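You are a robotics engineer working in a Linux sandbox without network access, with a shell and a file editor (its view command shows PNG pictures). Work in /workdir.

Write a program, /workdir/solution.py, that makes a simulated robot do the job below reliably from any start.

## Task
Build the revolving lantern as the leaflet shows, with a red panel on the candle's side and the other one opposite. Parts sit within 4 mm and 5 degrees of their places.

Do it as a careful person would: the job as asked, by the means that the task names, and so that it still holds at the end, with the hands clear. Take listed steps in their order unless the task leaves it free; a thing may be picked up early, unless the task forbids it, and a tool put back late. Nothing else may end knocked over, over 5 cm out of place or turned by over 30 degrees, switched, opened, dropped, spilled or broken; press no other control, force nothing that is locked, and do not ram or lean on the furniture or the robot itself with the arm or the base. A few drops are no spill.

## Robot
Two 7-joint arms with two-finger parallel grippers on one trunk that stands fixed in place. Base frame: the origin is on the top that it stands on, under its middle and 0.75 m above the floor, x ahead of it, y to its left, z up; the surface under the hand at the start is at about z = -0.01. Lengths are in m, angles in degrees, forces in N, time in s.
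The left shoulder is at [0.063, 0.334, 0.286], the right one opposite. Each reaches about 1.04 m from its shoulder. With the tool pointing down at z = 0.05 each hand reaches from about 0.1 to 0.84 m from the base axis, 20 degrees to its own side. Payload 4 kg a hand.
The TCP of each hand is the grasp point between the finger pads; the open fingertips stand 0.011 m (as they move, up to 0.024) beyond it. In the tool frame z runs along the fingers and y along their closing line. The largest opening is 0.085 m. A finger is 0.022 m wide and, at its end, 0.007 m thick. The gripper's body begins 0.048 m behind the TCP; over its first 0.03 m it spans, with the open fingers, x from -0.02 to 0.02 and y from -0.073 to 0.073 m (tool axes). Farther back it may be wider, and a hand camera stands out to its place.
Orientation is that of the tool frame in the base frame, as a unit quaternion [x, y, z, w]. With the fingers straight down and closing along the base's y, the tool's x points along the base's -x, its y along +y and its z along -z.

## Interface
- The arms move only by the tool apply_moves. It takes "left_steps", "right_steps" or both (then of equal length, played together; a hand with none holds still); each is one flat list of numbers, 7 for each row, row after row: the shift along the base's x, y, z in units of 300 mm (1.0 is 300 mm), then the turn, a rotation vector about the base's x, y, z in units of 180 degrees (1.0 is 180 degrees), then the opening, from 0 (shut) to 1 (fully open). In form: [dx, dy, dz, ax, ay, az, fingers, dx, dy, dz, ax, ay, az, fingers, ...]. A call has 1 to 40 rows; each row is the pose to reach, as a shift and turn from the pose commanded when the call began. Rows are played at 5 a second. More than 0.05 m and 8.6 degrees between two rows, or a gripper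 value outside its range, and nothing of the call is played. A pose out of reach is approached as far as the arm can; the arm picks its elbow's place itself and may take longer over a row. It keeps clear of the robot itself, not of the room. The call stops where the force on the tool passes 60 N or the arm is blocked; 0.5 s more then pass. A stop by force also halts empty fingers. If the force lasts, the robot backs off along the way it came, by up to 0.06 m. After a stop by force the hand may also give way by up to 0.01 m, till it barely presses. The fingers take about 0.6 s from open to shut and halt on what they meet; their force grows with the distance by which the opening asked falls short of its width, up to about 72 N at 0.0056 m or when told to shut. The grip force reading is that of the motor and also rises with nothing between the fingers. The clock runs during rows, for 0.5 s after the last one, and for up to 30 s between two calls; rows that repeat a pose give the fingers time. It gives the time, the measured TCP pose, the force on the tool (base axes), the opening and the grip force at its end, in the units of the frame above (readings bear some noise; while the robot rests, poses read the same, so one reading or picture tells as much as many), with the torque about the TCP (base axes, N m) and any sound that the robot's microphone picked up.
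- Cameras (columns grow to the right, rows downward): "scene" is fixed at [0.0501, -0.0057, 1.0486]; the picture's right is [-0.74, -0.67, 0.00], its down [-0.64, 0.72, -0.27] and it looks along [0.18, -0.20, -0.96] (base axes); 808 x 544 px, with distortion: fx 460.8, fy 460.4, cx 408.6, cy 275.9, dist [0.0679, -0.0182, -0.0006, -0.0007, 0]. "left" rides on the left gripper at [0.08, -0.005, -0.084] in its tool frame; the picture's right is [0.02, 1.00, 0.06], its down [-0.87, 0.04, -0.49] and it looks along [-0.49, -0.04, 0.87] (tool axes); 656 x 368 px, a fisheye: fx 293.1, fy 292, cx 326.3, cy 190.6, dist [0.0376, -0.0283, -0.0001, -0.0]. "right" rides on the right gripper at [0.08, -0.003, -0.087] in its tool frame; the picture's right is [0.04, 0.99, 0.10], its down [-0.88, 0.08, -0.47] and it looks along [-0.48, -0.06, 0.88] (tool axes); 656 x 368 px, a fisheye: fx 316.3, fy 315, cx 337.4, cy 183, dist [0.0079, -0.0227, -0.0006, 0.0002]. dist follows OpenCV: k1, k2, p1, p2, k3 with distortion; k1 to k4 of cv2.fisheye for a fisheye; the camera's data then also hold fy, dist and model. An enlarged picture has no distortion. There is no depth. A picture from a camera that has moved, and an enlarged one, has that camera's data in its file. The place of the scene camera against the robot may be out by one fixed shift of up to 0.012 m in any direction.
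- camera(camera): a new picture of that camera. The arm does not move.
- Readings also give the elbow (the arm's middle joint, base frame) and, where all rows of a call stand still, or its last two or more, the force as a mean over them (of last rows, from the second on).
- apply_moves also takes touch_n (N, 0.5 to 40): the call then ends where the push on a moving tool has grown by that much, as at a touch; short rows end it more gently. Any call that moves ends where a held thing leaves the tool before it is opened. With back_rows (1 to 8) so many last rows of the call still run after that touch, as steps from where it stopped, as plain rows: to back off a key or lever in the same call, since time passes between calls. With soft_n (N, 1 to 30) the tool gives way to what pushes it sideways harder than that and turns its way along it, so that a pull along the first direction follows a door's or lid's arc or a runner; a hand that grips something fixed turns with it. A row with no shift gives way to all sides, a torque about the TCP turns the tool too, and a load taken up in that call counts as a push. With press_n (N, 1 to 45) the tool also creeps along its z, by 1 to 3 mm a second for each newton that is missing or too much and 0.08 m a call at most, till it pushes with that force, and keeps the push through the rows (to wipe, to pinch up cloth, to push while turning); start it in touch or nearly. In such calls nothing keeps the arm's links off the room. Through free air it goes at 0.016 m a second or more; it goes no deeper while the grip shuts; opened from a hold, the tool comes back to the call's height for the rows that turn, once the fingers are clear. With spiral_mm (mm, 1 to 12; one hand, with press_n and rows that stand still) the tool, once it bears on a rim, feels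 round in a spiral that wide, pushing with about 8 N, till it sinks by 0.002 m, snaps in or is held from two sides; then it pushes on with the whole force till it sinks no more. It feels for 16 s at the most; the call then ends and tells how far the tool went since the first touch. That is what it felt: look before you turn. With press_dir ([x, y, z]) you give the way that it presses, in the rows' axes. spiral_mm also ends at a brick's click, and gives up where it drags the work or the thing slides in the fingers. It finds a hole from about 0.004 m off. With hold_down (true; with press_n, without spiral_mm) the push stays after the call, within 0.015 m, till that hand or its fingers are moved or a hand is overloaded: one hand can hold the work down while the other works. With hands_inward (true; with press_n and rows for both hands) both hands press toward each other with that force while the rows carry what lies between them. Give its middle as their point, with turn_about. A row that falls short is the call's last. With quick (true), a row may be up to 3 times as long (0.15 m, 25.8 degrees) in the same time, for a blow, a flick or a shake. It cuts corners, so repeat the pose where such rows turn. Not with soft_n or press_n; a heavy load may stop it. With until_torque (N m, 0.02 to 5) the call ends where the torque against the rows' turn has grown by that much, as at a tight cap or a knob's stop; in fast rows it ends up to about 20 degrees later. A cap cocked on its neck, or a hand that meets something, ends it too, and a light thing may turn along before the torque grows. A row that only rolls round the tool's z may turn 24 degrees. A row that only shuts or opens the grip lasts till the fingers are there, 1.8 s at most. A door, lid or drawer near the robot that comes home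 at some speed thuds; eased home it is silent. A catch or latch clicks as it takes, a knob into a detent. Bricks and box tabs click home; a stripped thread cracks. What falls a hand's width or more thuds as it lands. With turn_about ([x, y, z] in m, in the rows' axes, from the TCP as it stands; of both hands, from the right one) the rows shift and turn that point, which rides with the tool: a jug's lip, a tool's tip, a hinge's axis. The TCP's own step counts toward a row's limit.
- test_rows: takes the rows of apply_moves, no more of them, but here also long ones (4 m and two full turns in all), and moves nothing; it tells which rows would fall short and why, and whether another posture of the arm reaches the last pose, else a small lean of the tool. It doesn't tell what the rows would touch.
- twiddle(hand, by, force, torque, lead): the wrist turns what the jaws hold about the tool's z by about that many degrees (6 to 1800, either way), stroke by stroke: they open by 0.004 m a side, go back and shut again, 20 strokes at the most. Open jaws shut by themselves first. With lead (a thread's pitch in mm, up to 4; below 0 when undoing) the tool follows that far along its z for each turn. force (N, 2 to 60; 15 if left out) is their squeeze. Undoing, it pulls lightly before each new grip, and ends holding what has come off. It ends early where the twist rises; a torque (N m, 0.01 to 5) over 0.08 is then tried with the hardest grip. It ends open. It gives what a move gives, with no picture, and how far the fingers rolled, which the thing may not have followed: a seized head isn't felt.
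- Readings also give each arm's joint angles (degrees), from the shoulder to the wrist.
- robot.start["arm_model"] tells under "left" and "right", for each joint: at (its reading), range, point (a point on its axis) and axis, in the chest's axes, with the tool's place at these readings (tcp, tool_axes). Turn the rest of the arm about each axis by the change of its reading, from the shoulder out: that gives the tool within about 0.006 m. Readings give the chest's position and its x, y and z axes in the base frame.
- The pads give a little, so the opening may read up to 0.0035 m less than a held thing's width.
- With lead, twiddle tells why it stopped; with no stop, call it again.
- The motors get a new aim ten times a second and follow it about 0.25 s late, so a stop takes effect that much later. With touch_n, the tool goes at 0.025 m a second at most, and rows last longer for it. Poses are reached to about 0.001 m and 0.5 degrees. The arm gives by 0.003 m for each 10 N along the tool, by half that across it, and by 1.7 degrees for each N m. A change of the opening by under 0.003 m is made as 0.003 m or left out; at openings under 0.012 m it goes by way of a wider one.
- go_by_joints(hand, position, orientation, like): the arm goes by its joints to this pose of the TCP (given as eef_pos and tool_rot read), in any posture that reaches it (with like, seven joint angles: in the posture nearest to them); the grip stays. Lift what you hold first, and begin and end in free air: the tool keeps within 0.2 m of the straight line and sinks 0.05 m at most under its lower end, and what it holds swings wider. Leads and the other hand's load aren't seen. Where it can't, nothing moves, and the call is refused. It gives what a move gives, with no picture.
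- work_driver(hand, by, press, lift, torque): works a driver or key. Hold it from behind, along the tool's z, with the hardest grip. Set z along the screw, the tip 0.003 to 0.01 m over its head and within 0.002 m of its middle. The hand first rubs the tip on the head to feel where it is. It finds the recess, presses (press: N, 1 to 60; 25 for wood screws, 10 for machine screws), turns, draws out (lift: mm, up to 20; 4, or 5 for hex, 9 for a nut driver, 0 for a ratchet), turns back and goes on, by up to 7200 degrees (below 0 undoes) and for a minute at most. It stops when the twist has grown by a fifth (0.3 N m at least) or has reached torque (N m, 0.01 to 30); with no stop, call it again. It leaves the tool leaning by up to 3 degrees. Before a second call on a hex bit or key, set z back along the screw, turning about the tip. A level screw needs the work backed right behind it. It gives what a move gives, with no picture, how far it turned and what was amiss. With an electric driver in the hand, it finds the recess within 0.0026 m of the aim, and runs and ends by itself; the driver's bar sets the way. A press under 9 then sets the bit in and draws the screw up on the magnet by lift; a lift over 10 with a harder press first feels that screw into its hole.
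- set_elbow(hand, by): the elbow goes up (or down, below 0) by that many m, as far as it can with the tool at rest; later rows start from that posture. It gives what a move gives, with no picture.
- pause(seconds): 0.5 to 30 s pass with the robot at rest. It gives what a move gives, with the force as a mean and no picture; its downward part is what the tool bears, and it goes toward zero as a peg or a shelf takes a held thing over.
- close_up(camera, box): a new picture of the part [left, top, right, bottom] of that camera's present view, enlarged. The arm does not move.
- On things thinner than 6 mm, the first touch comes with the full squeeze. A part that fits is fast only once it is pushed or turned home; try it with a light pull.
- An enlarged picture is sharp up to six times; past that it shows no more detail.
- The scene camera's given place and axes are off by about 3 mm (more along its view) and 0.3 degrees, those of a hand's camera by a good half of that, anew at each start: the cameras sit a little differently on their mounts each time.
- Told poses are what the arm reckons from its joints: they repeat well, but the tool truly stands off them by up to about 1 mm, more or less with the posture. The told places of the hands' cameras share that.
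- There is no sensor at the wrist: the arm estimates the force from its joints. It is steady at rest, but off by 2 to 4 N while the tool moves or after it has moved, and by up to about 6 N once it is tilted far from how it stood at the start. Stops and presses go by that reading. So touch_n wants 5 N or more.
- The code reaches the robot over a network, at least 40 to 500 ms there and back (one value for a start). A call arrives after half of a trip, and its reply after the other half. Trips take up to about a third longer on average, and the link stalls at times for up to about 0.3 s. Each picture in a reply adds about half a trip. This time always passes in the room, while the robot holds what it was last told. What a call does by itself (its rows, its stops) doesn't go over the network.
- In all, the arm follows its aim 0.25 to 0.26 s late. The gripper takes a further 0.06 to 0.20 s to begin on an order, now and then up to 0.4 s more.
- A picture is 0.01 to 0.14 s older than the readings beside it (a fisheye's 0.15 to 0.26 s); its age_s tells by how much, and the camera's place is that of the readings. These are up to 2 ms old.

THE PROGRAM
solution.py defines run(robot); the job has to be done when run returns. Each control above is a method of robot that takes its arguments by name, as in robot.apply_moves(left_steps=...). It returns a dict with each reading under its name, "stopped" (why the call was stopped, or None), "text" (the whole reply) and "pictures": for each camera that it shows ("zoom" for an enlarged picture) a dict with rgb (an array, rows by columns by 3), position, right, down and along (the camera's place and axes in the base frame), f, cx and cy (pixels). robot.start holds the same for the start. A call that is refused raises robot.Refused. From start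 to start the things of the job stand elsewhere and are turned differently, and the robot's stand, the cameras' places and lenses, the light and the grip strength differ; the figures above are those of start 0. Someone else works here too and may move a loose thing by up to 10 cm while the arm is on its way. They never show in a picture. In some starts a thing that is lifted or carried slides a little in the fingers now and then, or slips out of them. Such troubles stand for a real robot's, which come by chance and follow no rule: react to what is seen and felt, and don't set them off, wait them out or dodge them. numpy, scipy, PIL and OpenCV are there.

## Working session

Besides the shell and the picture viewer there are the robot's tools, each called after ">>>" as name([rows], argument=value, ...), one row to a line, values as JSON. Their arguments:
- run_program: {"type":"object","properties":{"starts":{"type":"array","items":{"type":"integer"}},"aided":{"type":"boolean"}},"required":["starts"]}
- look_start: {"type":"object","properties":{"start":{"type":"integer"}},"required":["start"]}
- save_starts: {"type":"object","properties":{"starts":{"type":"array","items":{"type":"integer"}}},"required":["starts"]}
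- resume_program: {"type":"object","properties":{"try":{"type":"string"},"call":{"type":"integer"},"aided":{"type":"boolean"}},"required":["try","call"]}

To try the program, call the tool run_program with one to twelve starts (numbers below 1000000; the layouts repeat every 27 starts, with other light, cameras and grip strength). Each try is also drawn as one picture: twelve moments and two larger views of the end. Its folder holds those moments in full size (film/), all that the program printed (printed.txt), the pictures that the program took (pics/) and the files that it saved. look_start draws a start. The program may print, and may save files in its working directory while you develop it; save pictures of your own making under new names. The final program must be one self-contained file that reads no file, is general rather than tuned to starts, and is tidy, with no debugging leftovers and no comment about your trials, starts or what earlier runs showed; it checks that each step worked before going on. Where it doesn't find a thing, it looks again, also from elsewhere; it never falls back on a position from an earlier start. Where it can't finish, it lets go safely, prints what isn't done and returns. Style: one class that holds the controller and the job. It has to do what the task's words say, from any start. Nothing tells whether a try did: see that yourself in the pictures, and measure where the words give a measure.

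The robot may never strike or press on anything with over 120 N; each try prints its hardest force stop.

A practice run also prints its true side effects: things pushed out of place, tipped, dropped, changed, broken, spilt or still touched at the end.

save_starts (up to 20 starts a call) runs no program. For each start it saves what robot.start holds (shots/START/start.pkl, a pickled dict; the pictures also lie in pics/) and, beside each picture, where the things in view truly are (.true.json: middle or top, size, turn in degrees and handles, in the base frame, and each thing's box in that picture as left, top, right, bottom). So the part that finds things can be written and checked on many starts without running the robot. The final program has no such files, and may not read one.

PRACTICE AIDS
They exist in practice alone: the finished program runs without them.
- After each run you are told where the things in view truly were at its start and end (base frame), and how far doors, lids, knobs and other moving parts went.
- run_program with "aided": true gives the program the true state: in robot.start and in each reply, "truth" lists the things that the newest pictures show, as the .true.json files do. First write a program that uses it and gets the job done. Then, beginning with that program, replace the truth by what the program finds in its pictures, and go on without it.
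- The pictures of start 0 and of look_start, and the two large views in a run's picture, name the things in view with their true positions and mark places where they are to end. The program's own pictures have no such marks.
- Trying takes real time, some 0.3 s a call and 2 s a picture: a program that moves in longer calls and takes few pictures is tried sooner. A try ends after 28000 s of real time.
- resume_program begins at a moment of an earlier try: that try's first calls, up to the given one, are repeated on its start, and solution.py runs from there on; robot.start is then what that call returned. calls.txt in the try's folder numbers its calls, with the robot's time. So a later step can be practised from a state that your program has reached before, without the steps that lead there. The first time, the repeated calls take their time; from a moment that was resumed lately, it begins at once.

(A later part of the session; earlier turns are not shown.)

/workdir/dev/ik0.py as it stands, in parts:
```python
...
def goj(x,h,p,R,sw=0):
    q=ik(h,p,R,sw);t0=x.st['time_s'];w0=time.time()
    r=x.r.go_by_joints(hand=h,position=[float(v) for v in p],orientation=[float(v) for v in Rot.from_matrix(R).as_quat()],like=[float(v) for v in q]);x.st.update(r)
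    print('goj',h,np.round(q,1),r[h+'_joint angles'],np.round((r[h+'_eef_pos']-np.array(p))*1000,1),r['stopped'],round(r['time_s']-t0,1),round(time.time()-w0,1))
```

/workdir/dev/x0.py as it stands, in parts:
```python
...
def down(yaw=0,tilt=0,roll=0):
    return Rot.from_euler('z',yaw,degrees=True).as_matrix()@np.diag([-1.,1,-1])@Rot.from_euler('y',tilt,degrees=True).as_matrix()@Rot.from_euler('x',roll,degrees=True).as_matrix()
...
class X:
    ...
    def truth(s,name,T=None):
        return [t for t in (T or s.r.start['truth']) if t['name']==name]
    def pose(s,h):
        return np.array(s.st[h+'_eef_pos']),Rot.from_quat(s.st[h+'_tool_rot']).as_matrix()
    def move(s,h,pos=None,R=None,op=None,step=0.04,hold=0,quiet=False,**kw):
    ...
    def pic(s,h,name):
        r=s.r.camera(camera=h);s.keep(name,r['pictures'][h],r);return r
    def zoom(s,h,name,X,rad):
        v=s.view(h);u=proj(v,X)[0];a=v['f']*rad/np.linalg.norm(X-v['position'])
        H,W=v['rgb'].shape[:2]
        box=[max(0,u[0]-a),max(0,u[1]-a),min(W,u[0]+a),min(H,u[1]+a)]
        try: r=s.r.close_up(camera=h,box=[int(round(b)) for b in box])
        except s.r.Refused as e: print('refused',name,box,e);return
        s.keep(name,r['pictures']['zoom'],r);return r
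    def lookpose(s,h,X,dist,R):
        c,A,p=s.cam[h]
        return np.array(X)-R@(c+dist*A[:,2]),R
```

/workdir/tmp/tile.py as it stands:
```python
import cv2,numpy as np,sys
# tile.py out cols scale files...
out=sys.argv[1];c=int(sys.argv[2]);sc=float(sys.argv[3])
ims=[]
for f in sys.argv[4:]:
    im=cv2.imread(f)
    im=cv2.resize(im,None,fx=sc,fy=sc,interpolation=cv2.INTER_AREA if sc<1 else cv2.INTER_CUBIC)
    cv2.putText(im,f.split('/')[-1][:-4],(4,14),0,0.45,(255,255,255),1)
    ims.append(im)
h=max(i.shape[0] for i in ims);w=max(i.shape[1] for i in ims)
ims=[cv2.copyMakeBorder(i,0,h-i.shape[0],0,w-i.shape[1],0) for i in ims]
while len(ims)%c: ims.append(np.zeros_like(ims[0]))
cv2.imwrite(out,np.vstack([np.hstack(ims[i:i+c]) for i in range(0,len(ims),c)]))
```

>>> run_program(starts=[4], aided=true)

```text
start 4: the program crashed; ended at 57 s after 44 calls; force stops 0; side effects: feast post is still touched; picture: runs/006_start4/film.png
truly, at the start (base frame, m): lantern base middle [0.319, -0.163, 0.011], turned -105.0 degrees; lantern post middle [0.226, 0.184, 0.074], turned -6.0 degrees; lantern post middle [0.219, 0.132, 0.074], turned 82.0 degrees; lantern post middle [0.197, -0.025, 0.074], turned 82.0 degrees; lantern post middle [0.211, 0.079, 0.074], turned 85.0 degrees; spindle middle [0.204, 0.027, 0.045], turned 96.0 degrees; short candle middle [0.275, 0.339, 0.007], turned 38.0 degrees; fish drum middle [0.345, 0.255, 0.019], turned 35.0 degrees; red panel middle [0.284, -0.351, 0.052], turned 69.0 degrees; yellow panel middle [0.322, -0.366, 0.052], turned 69.0 degrees; yellow panel middle [0.363, -0.382, 0.052], turned 69.0 degrees; red panel middle [0.402, -0.397, 0.052], turned 69.0 degrees; lantern crown middle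 [0.372, -0.619, 0.012], turned -81.0 degrees; panel rack middle [0.343, -0.374, 0.003], turned -111.0 degrees; leaflet middle [0.601, -0.178, 0.122], turned -100.0 degrees; post rack middle [0.211, 0.079, 0.005], turned -98.0 degrees
truly, at the end (base frame, m): lantern base middle [0.319, -0.163, 0.011], turned -105.0 degrees; lantern post middle [0.226, 0.184, 0.074], turned -6.0 degrees; lantern post middle [0.219, 0.132, 0.074], turned 82.0 degrees; lantern post middle [0.197, -0.025, 0.074], turned 82.0 degrees; lantern post middle [0.33, 0.2, 0.295], turned 140.0 degrees; spindle middle [0.204, 0.027, 0.045], turned 96.0 degrees; short candle middle [0.275, 0.339, 0.007], turned 38.0 degrees; fish drum middle [0.345, 0.255, 0.019], turned 35.0 degrees; red panel middle [0.284, -0.351, 0.052], turned 69.0 degrees; yellow panel middle [0.322, -0.366, 0.052], turned 69.0 degrees; yellow panel middle [0.363, -0.382, 0.052], turned 69.0 degrees; red panel middle [0.402, -0.397, 0.052], turned 69.0 degrees; lantern crown middle [0.372, -0.619, 0.012], turned -81.0 degrees; post rack middle [0.212, 0.079, 0.005], turned -98.0 degrees; leaflet middle [0.601, -0.178, 0.122], turned -100.0 degrees; stack of craft paper middle [0.531, 0.31, -0.003], turned -128.0 degrees
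11, 0.0797, 0.1438] [-0.676, 0.737, 0.001, 0.0] [-1.6, -1.1, -2.0] [-0.07, -0.25, 0.0]
raw [0, 0, 2] 2 [0.2107, 0.0798, 0.1463] [-0.676, 0.737, 0.001, 0.0] [-1.9, -0.4, -1.8] [-0.14, -0.3, 0.02]
raw [0, 0, 2] 2 [0.2117, 0.0798, 0.1486] [-0.676, 0.737, 0.002, -0.001] [-2.4, 0.0, -1.3] [-0.04, -0.14, -0.07]
raw [0, 0, 2] 2 [0.2113, 0.0794, 0.1502] [-0.676, 0.737, 0.001, -0.001] [-1.9, -0.3, -1.7] [0.01, -0.17, -0.06]
raw [0, 0, 2] 2 [0.2112, 0.0795, 0.1522] [-0.676, 0.737, 0.001, 0.0] [-2.1, -0.1, -2.1] [0.01, -0.26, 0.0]
raw [0, 0, 2] 2 [0.2113, 0.0795, 0.1543] [-0.676, 0.737, 0.001, 0.0] [-2.8, -0.4, -1.5] [0.01, -0.44, -0.06]
raw [0, 0, 2] 2 [0.2111, 0.0795, 0.156] [-0.676, 0.737, 0.001, 0.0] [-2.6, -0.1, -1.9] [-0.11, -0.37, -0.06]
[('lantern post', [0.226, 0.184, 0.074], 0), ('lantern post', [0.219, 0.132, 0.074], 0), ('lantern post', [0.197, -0.025, 0.074], 0), ('lantern post', [0.211, 0.079, 0.09], 0), ('post rack', [0.212, 0.079, 0.005], 0)]
left t 50.3 at [0.2108 0.0795 0.3306] err [-0.2  0.5  0.6] [0.08 0.08 0.06] None F [-1.1, 0.3, -0.7] w 0.0192 20.4 q [45.6, -1.7, -12.5, 103.8, -0.4, 77.9, 37.0] [] 2.6
goj left [25.5 -1.7  0.  98.4  0.  83.3 64.5] [29.8, -1.7, 3.9, 98.4, 0.3, 83.5, 64.1] [-0.2  0.   0.2] None 2.2 2.0
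goj left [25.5 -1.7  0.  98.4  0.  83.3 14.5] [28.0, -1.8, 2.3, 98.4, 0.2, 83.4, 14.4] [-0.3  0.1  0.4] None 4.0 3.2
Traceback (most recent call last):
  File "solution.py", line 128, in run
    t=x.truth('lantern post')[3];show('post',t,0.012,t['yaw'],[(0.075,0.085),(0.015,0.025),(0.14,0.025)],0.015)
                                 ~~~~^^^^^^^^^^^^^^^^^^^^^^^^^^^^^^^^^^^^^^^^^^^^^^^^^^^^^^^^^^^^^^^^^^^^^^^^^^
  File "solution.py", line 117, in show
    goj(x,'left',[0.33,0.2-(0.17 if tl else 0)+0.1*(tl!=0),0.36],Rs)
    ~~~^^^^^^^^^^^^^^^^^^^^^^^^^^^^^^^^^^^^^^^^^^^^^^^^^^^^^^^^^^^^^
  File "solution.py", line 85, in goj
    r=x.r.go_by_joints(hand=h,position=[float(v) for v in p],orientation=[float(v) for v in Rot.from_matrix(R).as_quat()],like=[float(v) for v in q]);x.st.update(r)
Refused: it found no way there; nothing moved
```

```bash
cd /workdir && D=runs/006_start4; head -12 $D/printed.txt | cut -c1-200;  python3 tmp/tile.py tmp/a.png 3 0.8 $D/grip90_85.png $D/grip90_30.png $D/grip180_0.png $D/post_side00.png $D/post_side01.png $D/post_side02.png $D/post_side12.png $D/post_own0.png $D/post_own2.png
```

```text
goj left [ 25.5  -1.   -0.  103.3   0.   77.7  64.5] [33.4, -1.2, 7.4, 103.5, 0.4, 77.7, 64.2] [-0.3 -0.5  0.1] None 4.3 2.6
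goj right [-42.3  15.2 -66.1 123.6 -67.7  47.  -62.1] [-39.8, 13.7, -62.4, 123.5, -68.6, 48.8, -61.6] [ 0.1  0.2 -0.2] None 6.4 3.6
goj left [ 25.5   2.9  -0.  114.8   0.   62.2  64.5] [32.4, 2.9, 7.2, 115.0, -0.2, 62.3, 65.1] [ 0.3  0.5 -0.3] None 1.5 1.3
goj left [ 25.5   2.9  -0.  114.8   0.   62.2 -25.5] [34.2, 2.7, 9.0, 115.1, -0.3, 62.3, -24.8] [-0.1 -0.2  0.3] None 5.5 3.9
goj left [ 58.7   1.3  -0.  114.5   0.   64.2  36.3] [47.9, 1.7, -11.1, 114.1, 0.4, 64.2, 36.0] [ 0.2 -0.3  0.1] None 3.9 2.0
left t 35.5 at [0.2106 0.0789 0.1918] err [-0.4 -0.1 -0.2] [0.01 0.16 0.06] None F [-1.6, -0.1, -0.1] w 0.04 0.1 q [48.2, 7.6, -11.8, 122.5, 1.9, 50.1, 33.9] [] 1.0
left t 38.3 at [0.2108 0.0799 0.1403] err [-0.2  0.9  0.3] [0.   0.   0.06] None F [-2.1, 0.4, -1.2] w 0.04 0.0 q [48.9, 13.8, -11.5, 127.9, 4.3, 38.7, 31.6] [] 1.4
left t 40.1 at [0.2106 0.08   0.1403] err [-0.2  0.1  0. ] [ 0.01  0.16 -0.  ] None F [-2.0, 0.3, -1.1] w 0.0192 20.2 q [48.9, 13.8, -11.5, 127.9, 4.2, 38.7, 31.6] [] 2.4
raw [0, 0, 2] 2 [0.2111, 0.0796, 0.1419] [-0.676, 0.737, 0.001, -0.001] [-2.5, 0.1, -1.8] [-0.22, -0.36, 0.02]
raw [0, 0, 2] 2 [0.211, 0.0797, 0.1438] [-0.676, 0.737, 0.001, 0.0] [-1.6, -1.1, -2.0] [-0.07, -0.25, 0.0]
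raw [0, 0, 2] 2 [0.2107, 0.0798, 0.1463] [-0.676, 0.737, 0.001, 0.0] [-1.9, -0.4, -1.8] [-0.14, -0.3, 0.02]
raw [0, 0, 2] 2 [0.2117, 0.0798, 0.1486] [-0.676, 0.737, 0.002, -0.001] [-2.4, 0.0, -1.3] [-0.04, -0.14, -0.07]
```

View /workdir/tmp/a.png

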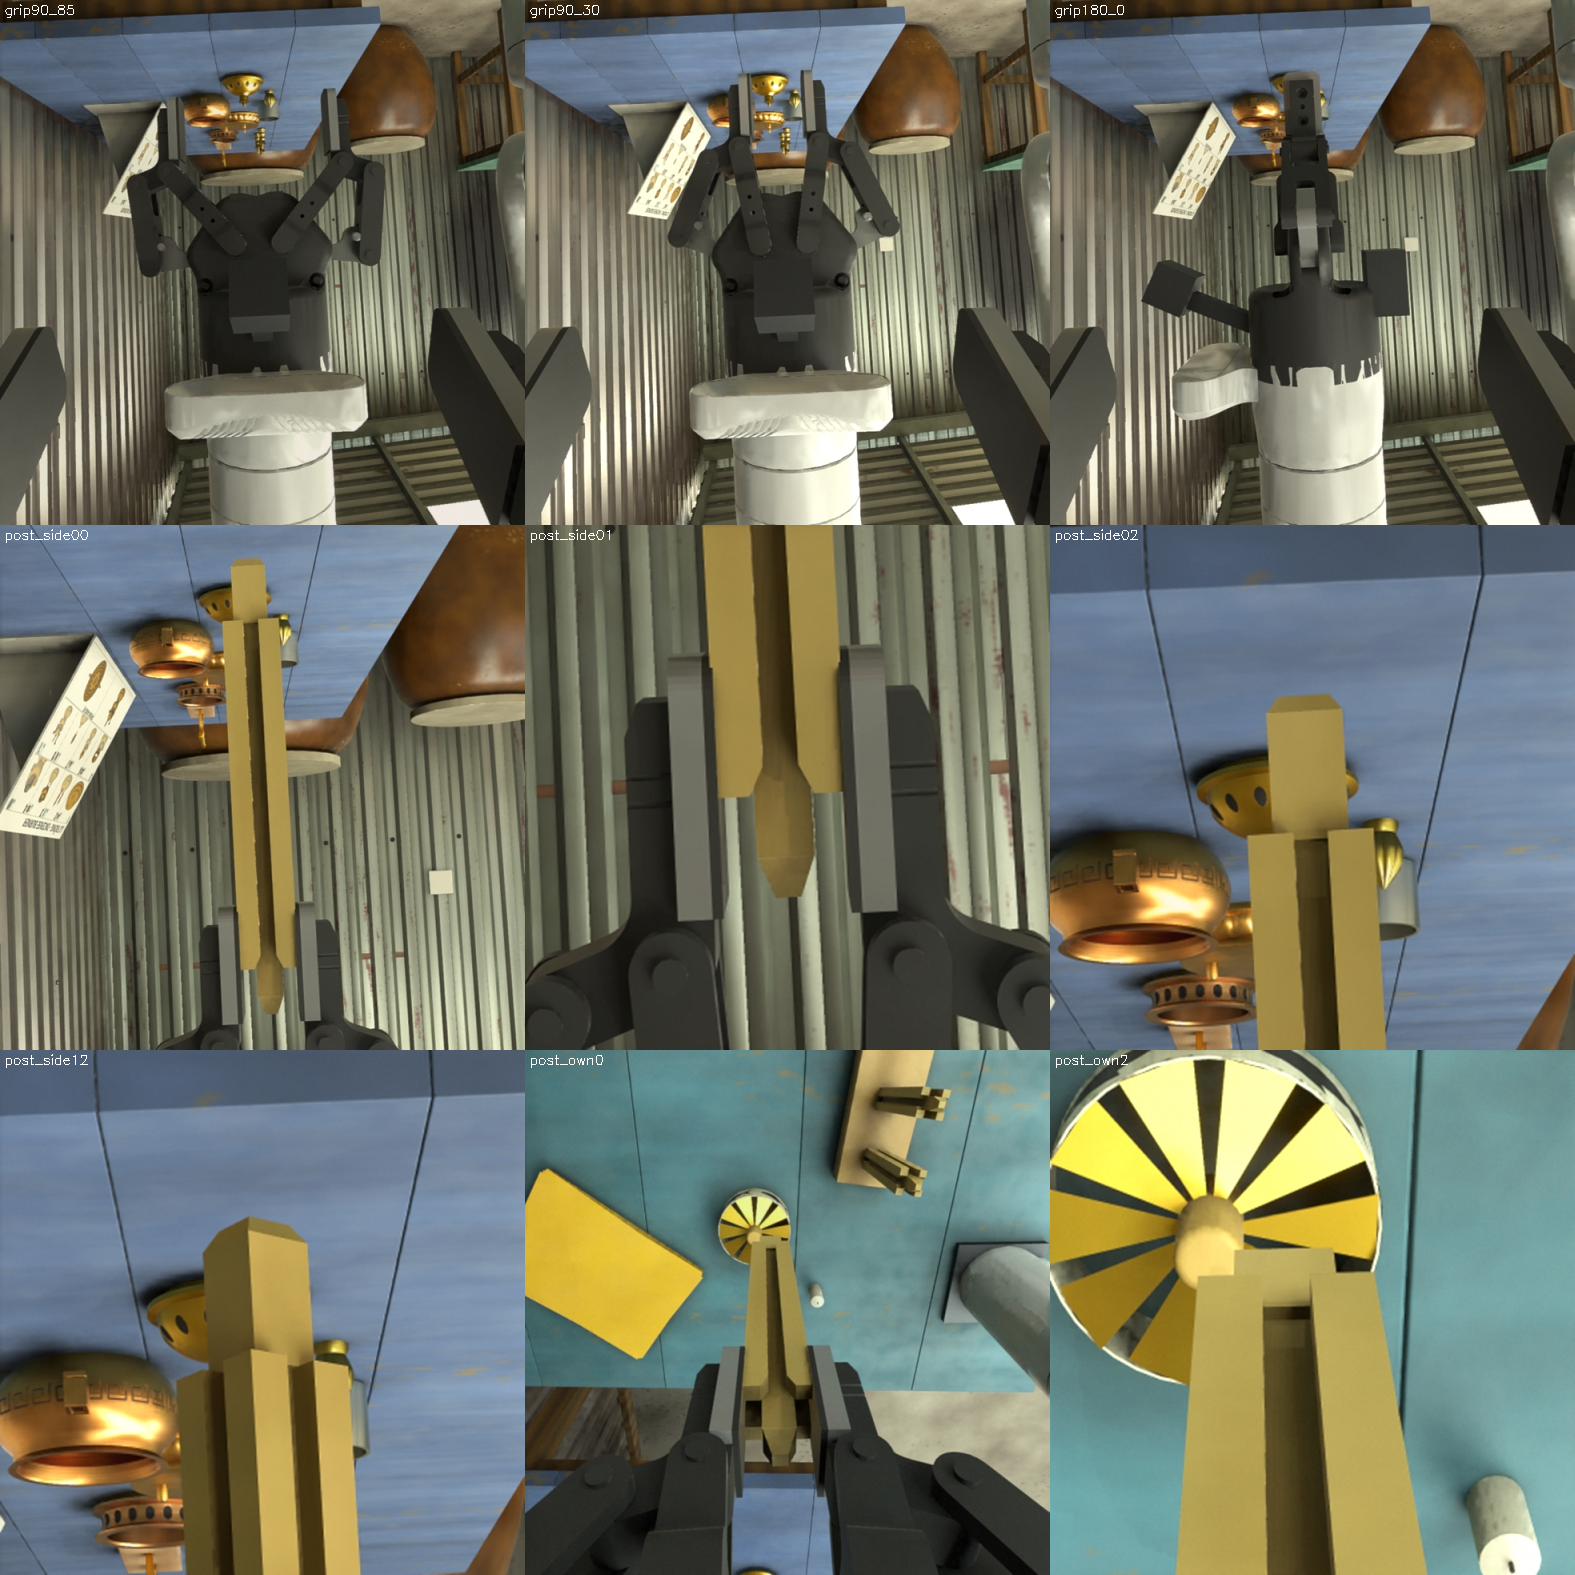

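```bash
cd /workdir && cat dev/x0.py dev/ik0.py > solution.py; cat >> solution.py <<'E'
def run(robot):
    x=X(robot)
    R=down(90,-62)
    p,R=x.lookpose('right',[0.33,0.2,0.3],0.3,R)
    goj(x,'left',[0.33,0.2,0.33],down(90))
    goj(x,'right',p,R,0.3)
    def show(name,t,gz,yaw,pts,w,h='left',o='right',views=[(90,0),(90,55),(90,80)],at=[0.33,0.15,0.35]):
        c=np.array(t['centre']);top=t['foot_top_z'][1]
        R=down(yaw)
        x.move(h,op=0.03,hold=2,quiet=True)
        goj(x,h,[c[0],c[1],0.26],R)
        x.move(h,[c[0],c[1],top+0.05],R)
        x.pic(h,name+'_abovefull')
        x.zoom(h,name+'_above',np.array([c[0],c[1],top-0.03]),0.06)
        x.move(h,[c[0],c[1],top-gz],R,step=0.01,touch_n=8)
        x.move(h,op=w,hold=3)
        x.move(h,[c[0],c[1],top-gz+0.03],R,step=0.003)
        x.move(h,[c[0],c[1],0.33],R,step=0.02)
        for j,(yw,tl) in enumerate(views):
            Rs=down(yw,tl)
            try: goj(x,h,np.array(at)-[0,0,0.03*(tl>0)],Rs)
            except robot.Refused as e: print(e);continue
            tp,_=x.pose(h)
            for i,(dz,rad) in enumerate(pts):
                P=tp+Rs[:,2]*(dz-gz)
                x.zoom(o,f'{name}_side{j}{i}',P,rad)
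                if j==0: x.zoom(h,f'{name}_own{i}',P,rad)
        goj(x,h,[c[0],c[1],0.33],R)
        x.move(h,[c[0],c[1],top-gz+0.035],R)
        x.move(h,[c[0],c[1],top-gz-0.002],R,step=0.003,touch_n=6)
        x.move(h,op=0.03,hold=3)
        x.move(h,[c[0],c[1],0.3],R)
    t=x.truth('spindle')[0];show('spindle',t,-0.006,100,[(0.05,0.055),(0.075,0.03)],0,views=[(90,0),(140,0)])
    t=x.truth('fish drum')[0];show('drum',t,-0.010,110,[(0.03,0.05)],0.009,at=[0.36,0.12,0.35])
    goj(x,'right',[0.35,-0.25,0.33],down(-90))
    p,R=x.lookpose('left',[0.33,-0.2,0.3],0.3,down(-90,-62))
    goj(x,'left',p,R,-0.3)
    t=x.truth('yellow panel')[1];show('panel',t,-0.004,t['yaw']+180,[(0.055,0.07),(0.11,0.03)],0,h='right',o='left',views=[(-90,0),(-135,0),(-180,0)],at=[0.33,-0.15,0.38])
E
```

```text
(no output)
```

>>> run_program(starts=[4], aided=true)

```text
start 4: the program ran to its end; ended at 139 s after 72 calls; force stops 0; side effects: none; picture: runs/007_start4/film.png
truly, at the start (base frame, m): lantern base middle [0.319, -0.163, 0.011], turned -105.0 degrees; lantern post middle [0.226, 0.184, 0.074], turned -6.0 degrees; lantern post middle [0.219, 0.132, 0.074], turned 82.0 degrees; lantern post middle [0.197, -0.025, 0.074], turned 82.0 degrees; lantern post middle [0.211, 0.079, 0.074], turned 85.0 degrees; spindle middle [0.204, 0.027, 0.045], turned 96.0 degrees; short candle middle [0.275, 0.339, 0.007], turned 38.0 degrees; fish drum middle [0.345, 0.255, 0.019], turned 35.0 degrees; red panel middle [0.284, -0.351, 0.052], turned 69.0 degrees; yellow panel middle [0.322, -0.366, 0.052], turned 69.0 degrees; yellow panel middle [0.363, -0.382, 0.052], turned 69.0 degrees; red panel middle [0.402, -0.397, 0.052], turned 69.0 degrees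; lantern crown middle [0.372, -0.619, 0.012], turned -81.0 degrees; panel rack middle [0.343, -0.374, 0.003], turned -111.0 degrees; leaflet middle [0.601, -0.178, 0.122], turned -100.0 degrees; post rack middle [0.211, 0.079, 0.005], turned -98.0 degrees
truly, at the end (base frame, m): lantern base middle [0.319, -0.163, 0.011], turned -105.0 degrees; lantern post middle [0.226, 0.184, 0.074], turned -6.0 degrees; lantern post middle [0.219, 0.132, 0.074], turned 82.0 degrees; lantern post middle [0.197, -0.025, 0.074], turned 82.0 degrees; lantern post middle [0.211, 0.079, 0.074], turned 85.0 degrees; spindle middle [0.204, 0.027, 0.045], turned 96.0 degrees; short candle middle [0.275, 0.339, 0.007], turned 38.0 degrees; fish drum middle [0.346, 0.255, 0.019], turned 35.0 degrees; red panel middle [0.285, -0.352, 0.052], turned 69.0 degrees; yellow panel middle [0.324, -0.367, 0.052], turned 69.0 degrees; yellow panel middle [0.363, -0.382, 0.052], turned 69.0 degrees; red panel middle [0.403, -0.397, 0.052], turned 69.0 degrees; lantern crown middle [0.372, -0.619, 0.012], turned -81.0 degrees; panel rack middle [0.344, -0.374, 0.003], turned -111.0 degrees; post rack middle [0.211, 0.079, 0.005], turned -98.0 degrees; leaflet middle [0.601, -0.178, 0.122], turned -100.0 degrees
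02.6, -0.3, 77.6, 75.3] [ 0.1 -0.3  0.1] None 7.6 4.0
goj left [-36.4  16.6 -59.6 124.3 -69.4  46.3 -58.3] [-34.9, 16.0, -57.4, 124.4, -70.1, 47.4, -57.6] [-0.   0.1  0.2] None 6.5 3.9
goj right [-10.    3.3  -0.  112.4   0.   64.3  79. ] [-18.6, 3.7, -9.2, 112.0, 0.7, 64.5, 78.1] [ 0.4 -0.4  0.1] None 1.9 1.0
right t 103.9 at [ 0.3622 -0.3813  0.1586] err [-0.8  0.7 -0.4] [-0.04  0.25 -0.03] None F [-1.8, 1.4, 0.2] w 0.0304 0.1 q [-17.4, 12.9, -9.0, 123.8, 3.0, 43.7, 75.4] [] 0.6
right t 106.5 at [ 0.3627 -0.3823  0.1132] err [-0.3 -0.3  0.2] [ 0.17 -0.44  0.06] None F [-1.4, 2.7, 1.5] w 0.0304 0.0 q [-17.0, 18.7, -8.3, 128.1, 4.4, 33.1, 74.5] [] 1.3
right t 108.3 at [ 0.3631 -0.3824  0.1134] err [ 0.4 -0.1  0.2] [ 0.03  0.16 -0.16] None F [-1.5, 2.3, 1.2] w 0.0036 47.4 q [-17.1, 18.8, -8.3, 127.9, 4.4, 33.3, 74.5] [] 2.1
right t 110.9 at [ 0.3633 -0.3824  0.1433] err [ 0.3 -0.4  0.3] [-0.22 -0.29 -0.03] None F [-1.2, 0.1, 1.2] w 0.0036 47.9 q [-17.2, 14.7, -8.9, 125.4, 3.8, 39.8, 74.7] [] 2.6
right t 113.4 at [ 0.3622 -0.3815  0.3299] err [-0.8  0.5 -0.1] [0.22 0.29 0.48] None F [-0.3, 1.8, 0.2] w 0.0036 47.8 q [-18.6, 0.4, -8.7, 102.0, 0.0, 77.9, 79.5] [] 2.8
goj right [33.5  1.4  0.  91.6  0.  86.9 56.5] [23.8, 1.9, -10.2, 91.3, 0.4, 87.0, 56.1] [-0.2  0.4 -0.2] None 3.1 3.6
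goj right [33.5  1.4  0.  91.6 -0.  86.9 11.5] [24.5, 1.7, -9.5, 91.4, 0.5, 86.9, 11.1] [-0.5 -0.1 -0.2] None 3.5 3.0
goj right [ 33.5   1.4   0.   91.6   0.   86.9 -33.5] [25.0, 1.8, -8.7, 91.3, 0.2, 87.0, -33.4] [ 0.4 -0.5  0.1] None 3.3 3.2
goj right [-10.    0.   -0.  102.3  -0.   77.7  79. ] [1.4, -0.4, 11.2, 102.7, 0.2, 77.6, 78.6] [-0.1  0.1  0.1] None 6.7 7.2
right t 131.6 at [ 0.363  -0.3826  0.1475] err [ 0.  -0.6 -0.5] [-0.09 -0.06 -0.19] None F [-1.5, 0.6, 0.8] w 0.0036 47.3 q [-1.2, 13.8, 10.6, 125.5, -3.6, 41.0, 83.0] [] 2.5
right t 135.1 at [ 0.3635 -0.3818  0.1135] err [0.5 0.2 2.5] [-0.09 -0.06  0.38] stopped in row 13 (right hand): the force on the tool changed by as much as was asked; the commanded pose now lies on the row's line, as far along as the tool got F [-0.6, 1.5, 2.7] w 0.0036 47.5 q [-2.3, 18.4, 9.3, 128.2, -5.1, 33.7, 84.8] [] 4.3
right t 136.8 at [ 0.3635 -0.3818  0.1135] err [0. 0. 0.] [0. 0. 0.] None F [-0.6, 1.5, 2.0] w 0.03 0.0 q [-2.3, 18.4, 9.3, 128.2, -5.1, 33.7, 84.8] [] 1.3
right t 138.6 at [ 0.3624 -0.3818  0.3004] err [-0.6  0.2  0.4] [ 0.31  0.35 -0.1 ] None F [-2.1, 0.4, 0.3] w 0.03 0.1 q [-0.8, 1.0, 9.7, 106.9, -0.4, 72.4, 79.4] [] 0.9
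```

```bash
cd /workdir && D=runs/007_start4; grep -o ' w 0.0[01].* q' $D/printed.txt | uniq | tr '\n' ' ';  python3 tmp/tile.py tmp/a.png 3 0.8 $D/spindle_side00.png $D/spindle_side01.png $D/spindle_own0.png $D/drum_side10.png $D/drum_side20.png $D/spindle_above.png $D/panel_side00.png $D/panel_side21.png $D/panel_own0.png
```

```text
 w 0.004 47.4 q  w 0.004 48.0 q  w 0.004 47.6 q  w 0.004 48.0 q  w 0.004 46.9 q  w 0.014 29.7 q  w 0.014 29.4 q  w 0.014 29.6 q  w 0.014 29.9 q  w 0.014 30.2 q  w 0.0036 47.4 q  w 0.0036 47.9 q  w 0.0036 47.8 q  w 0.0036 47.3 q  w 0.0036 47.5 q 
```

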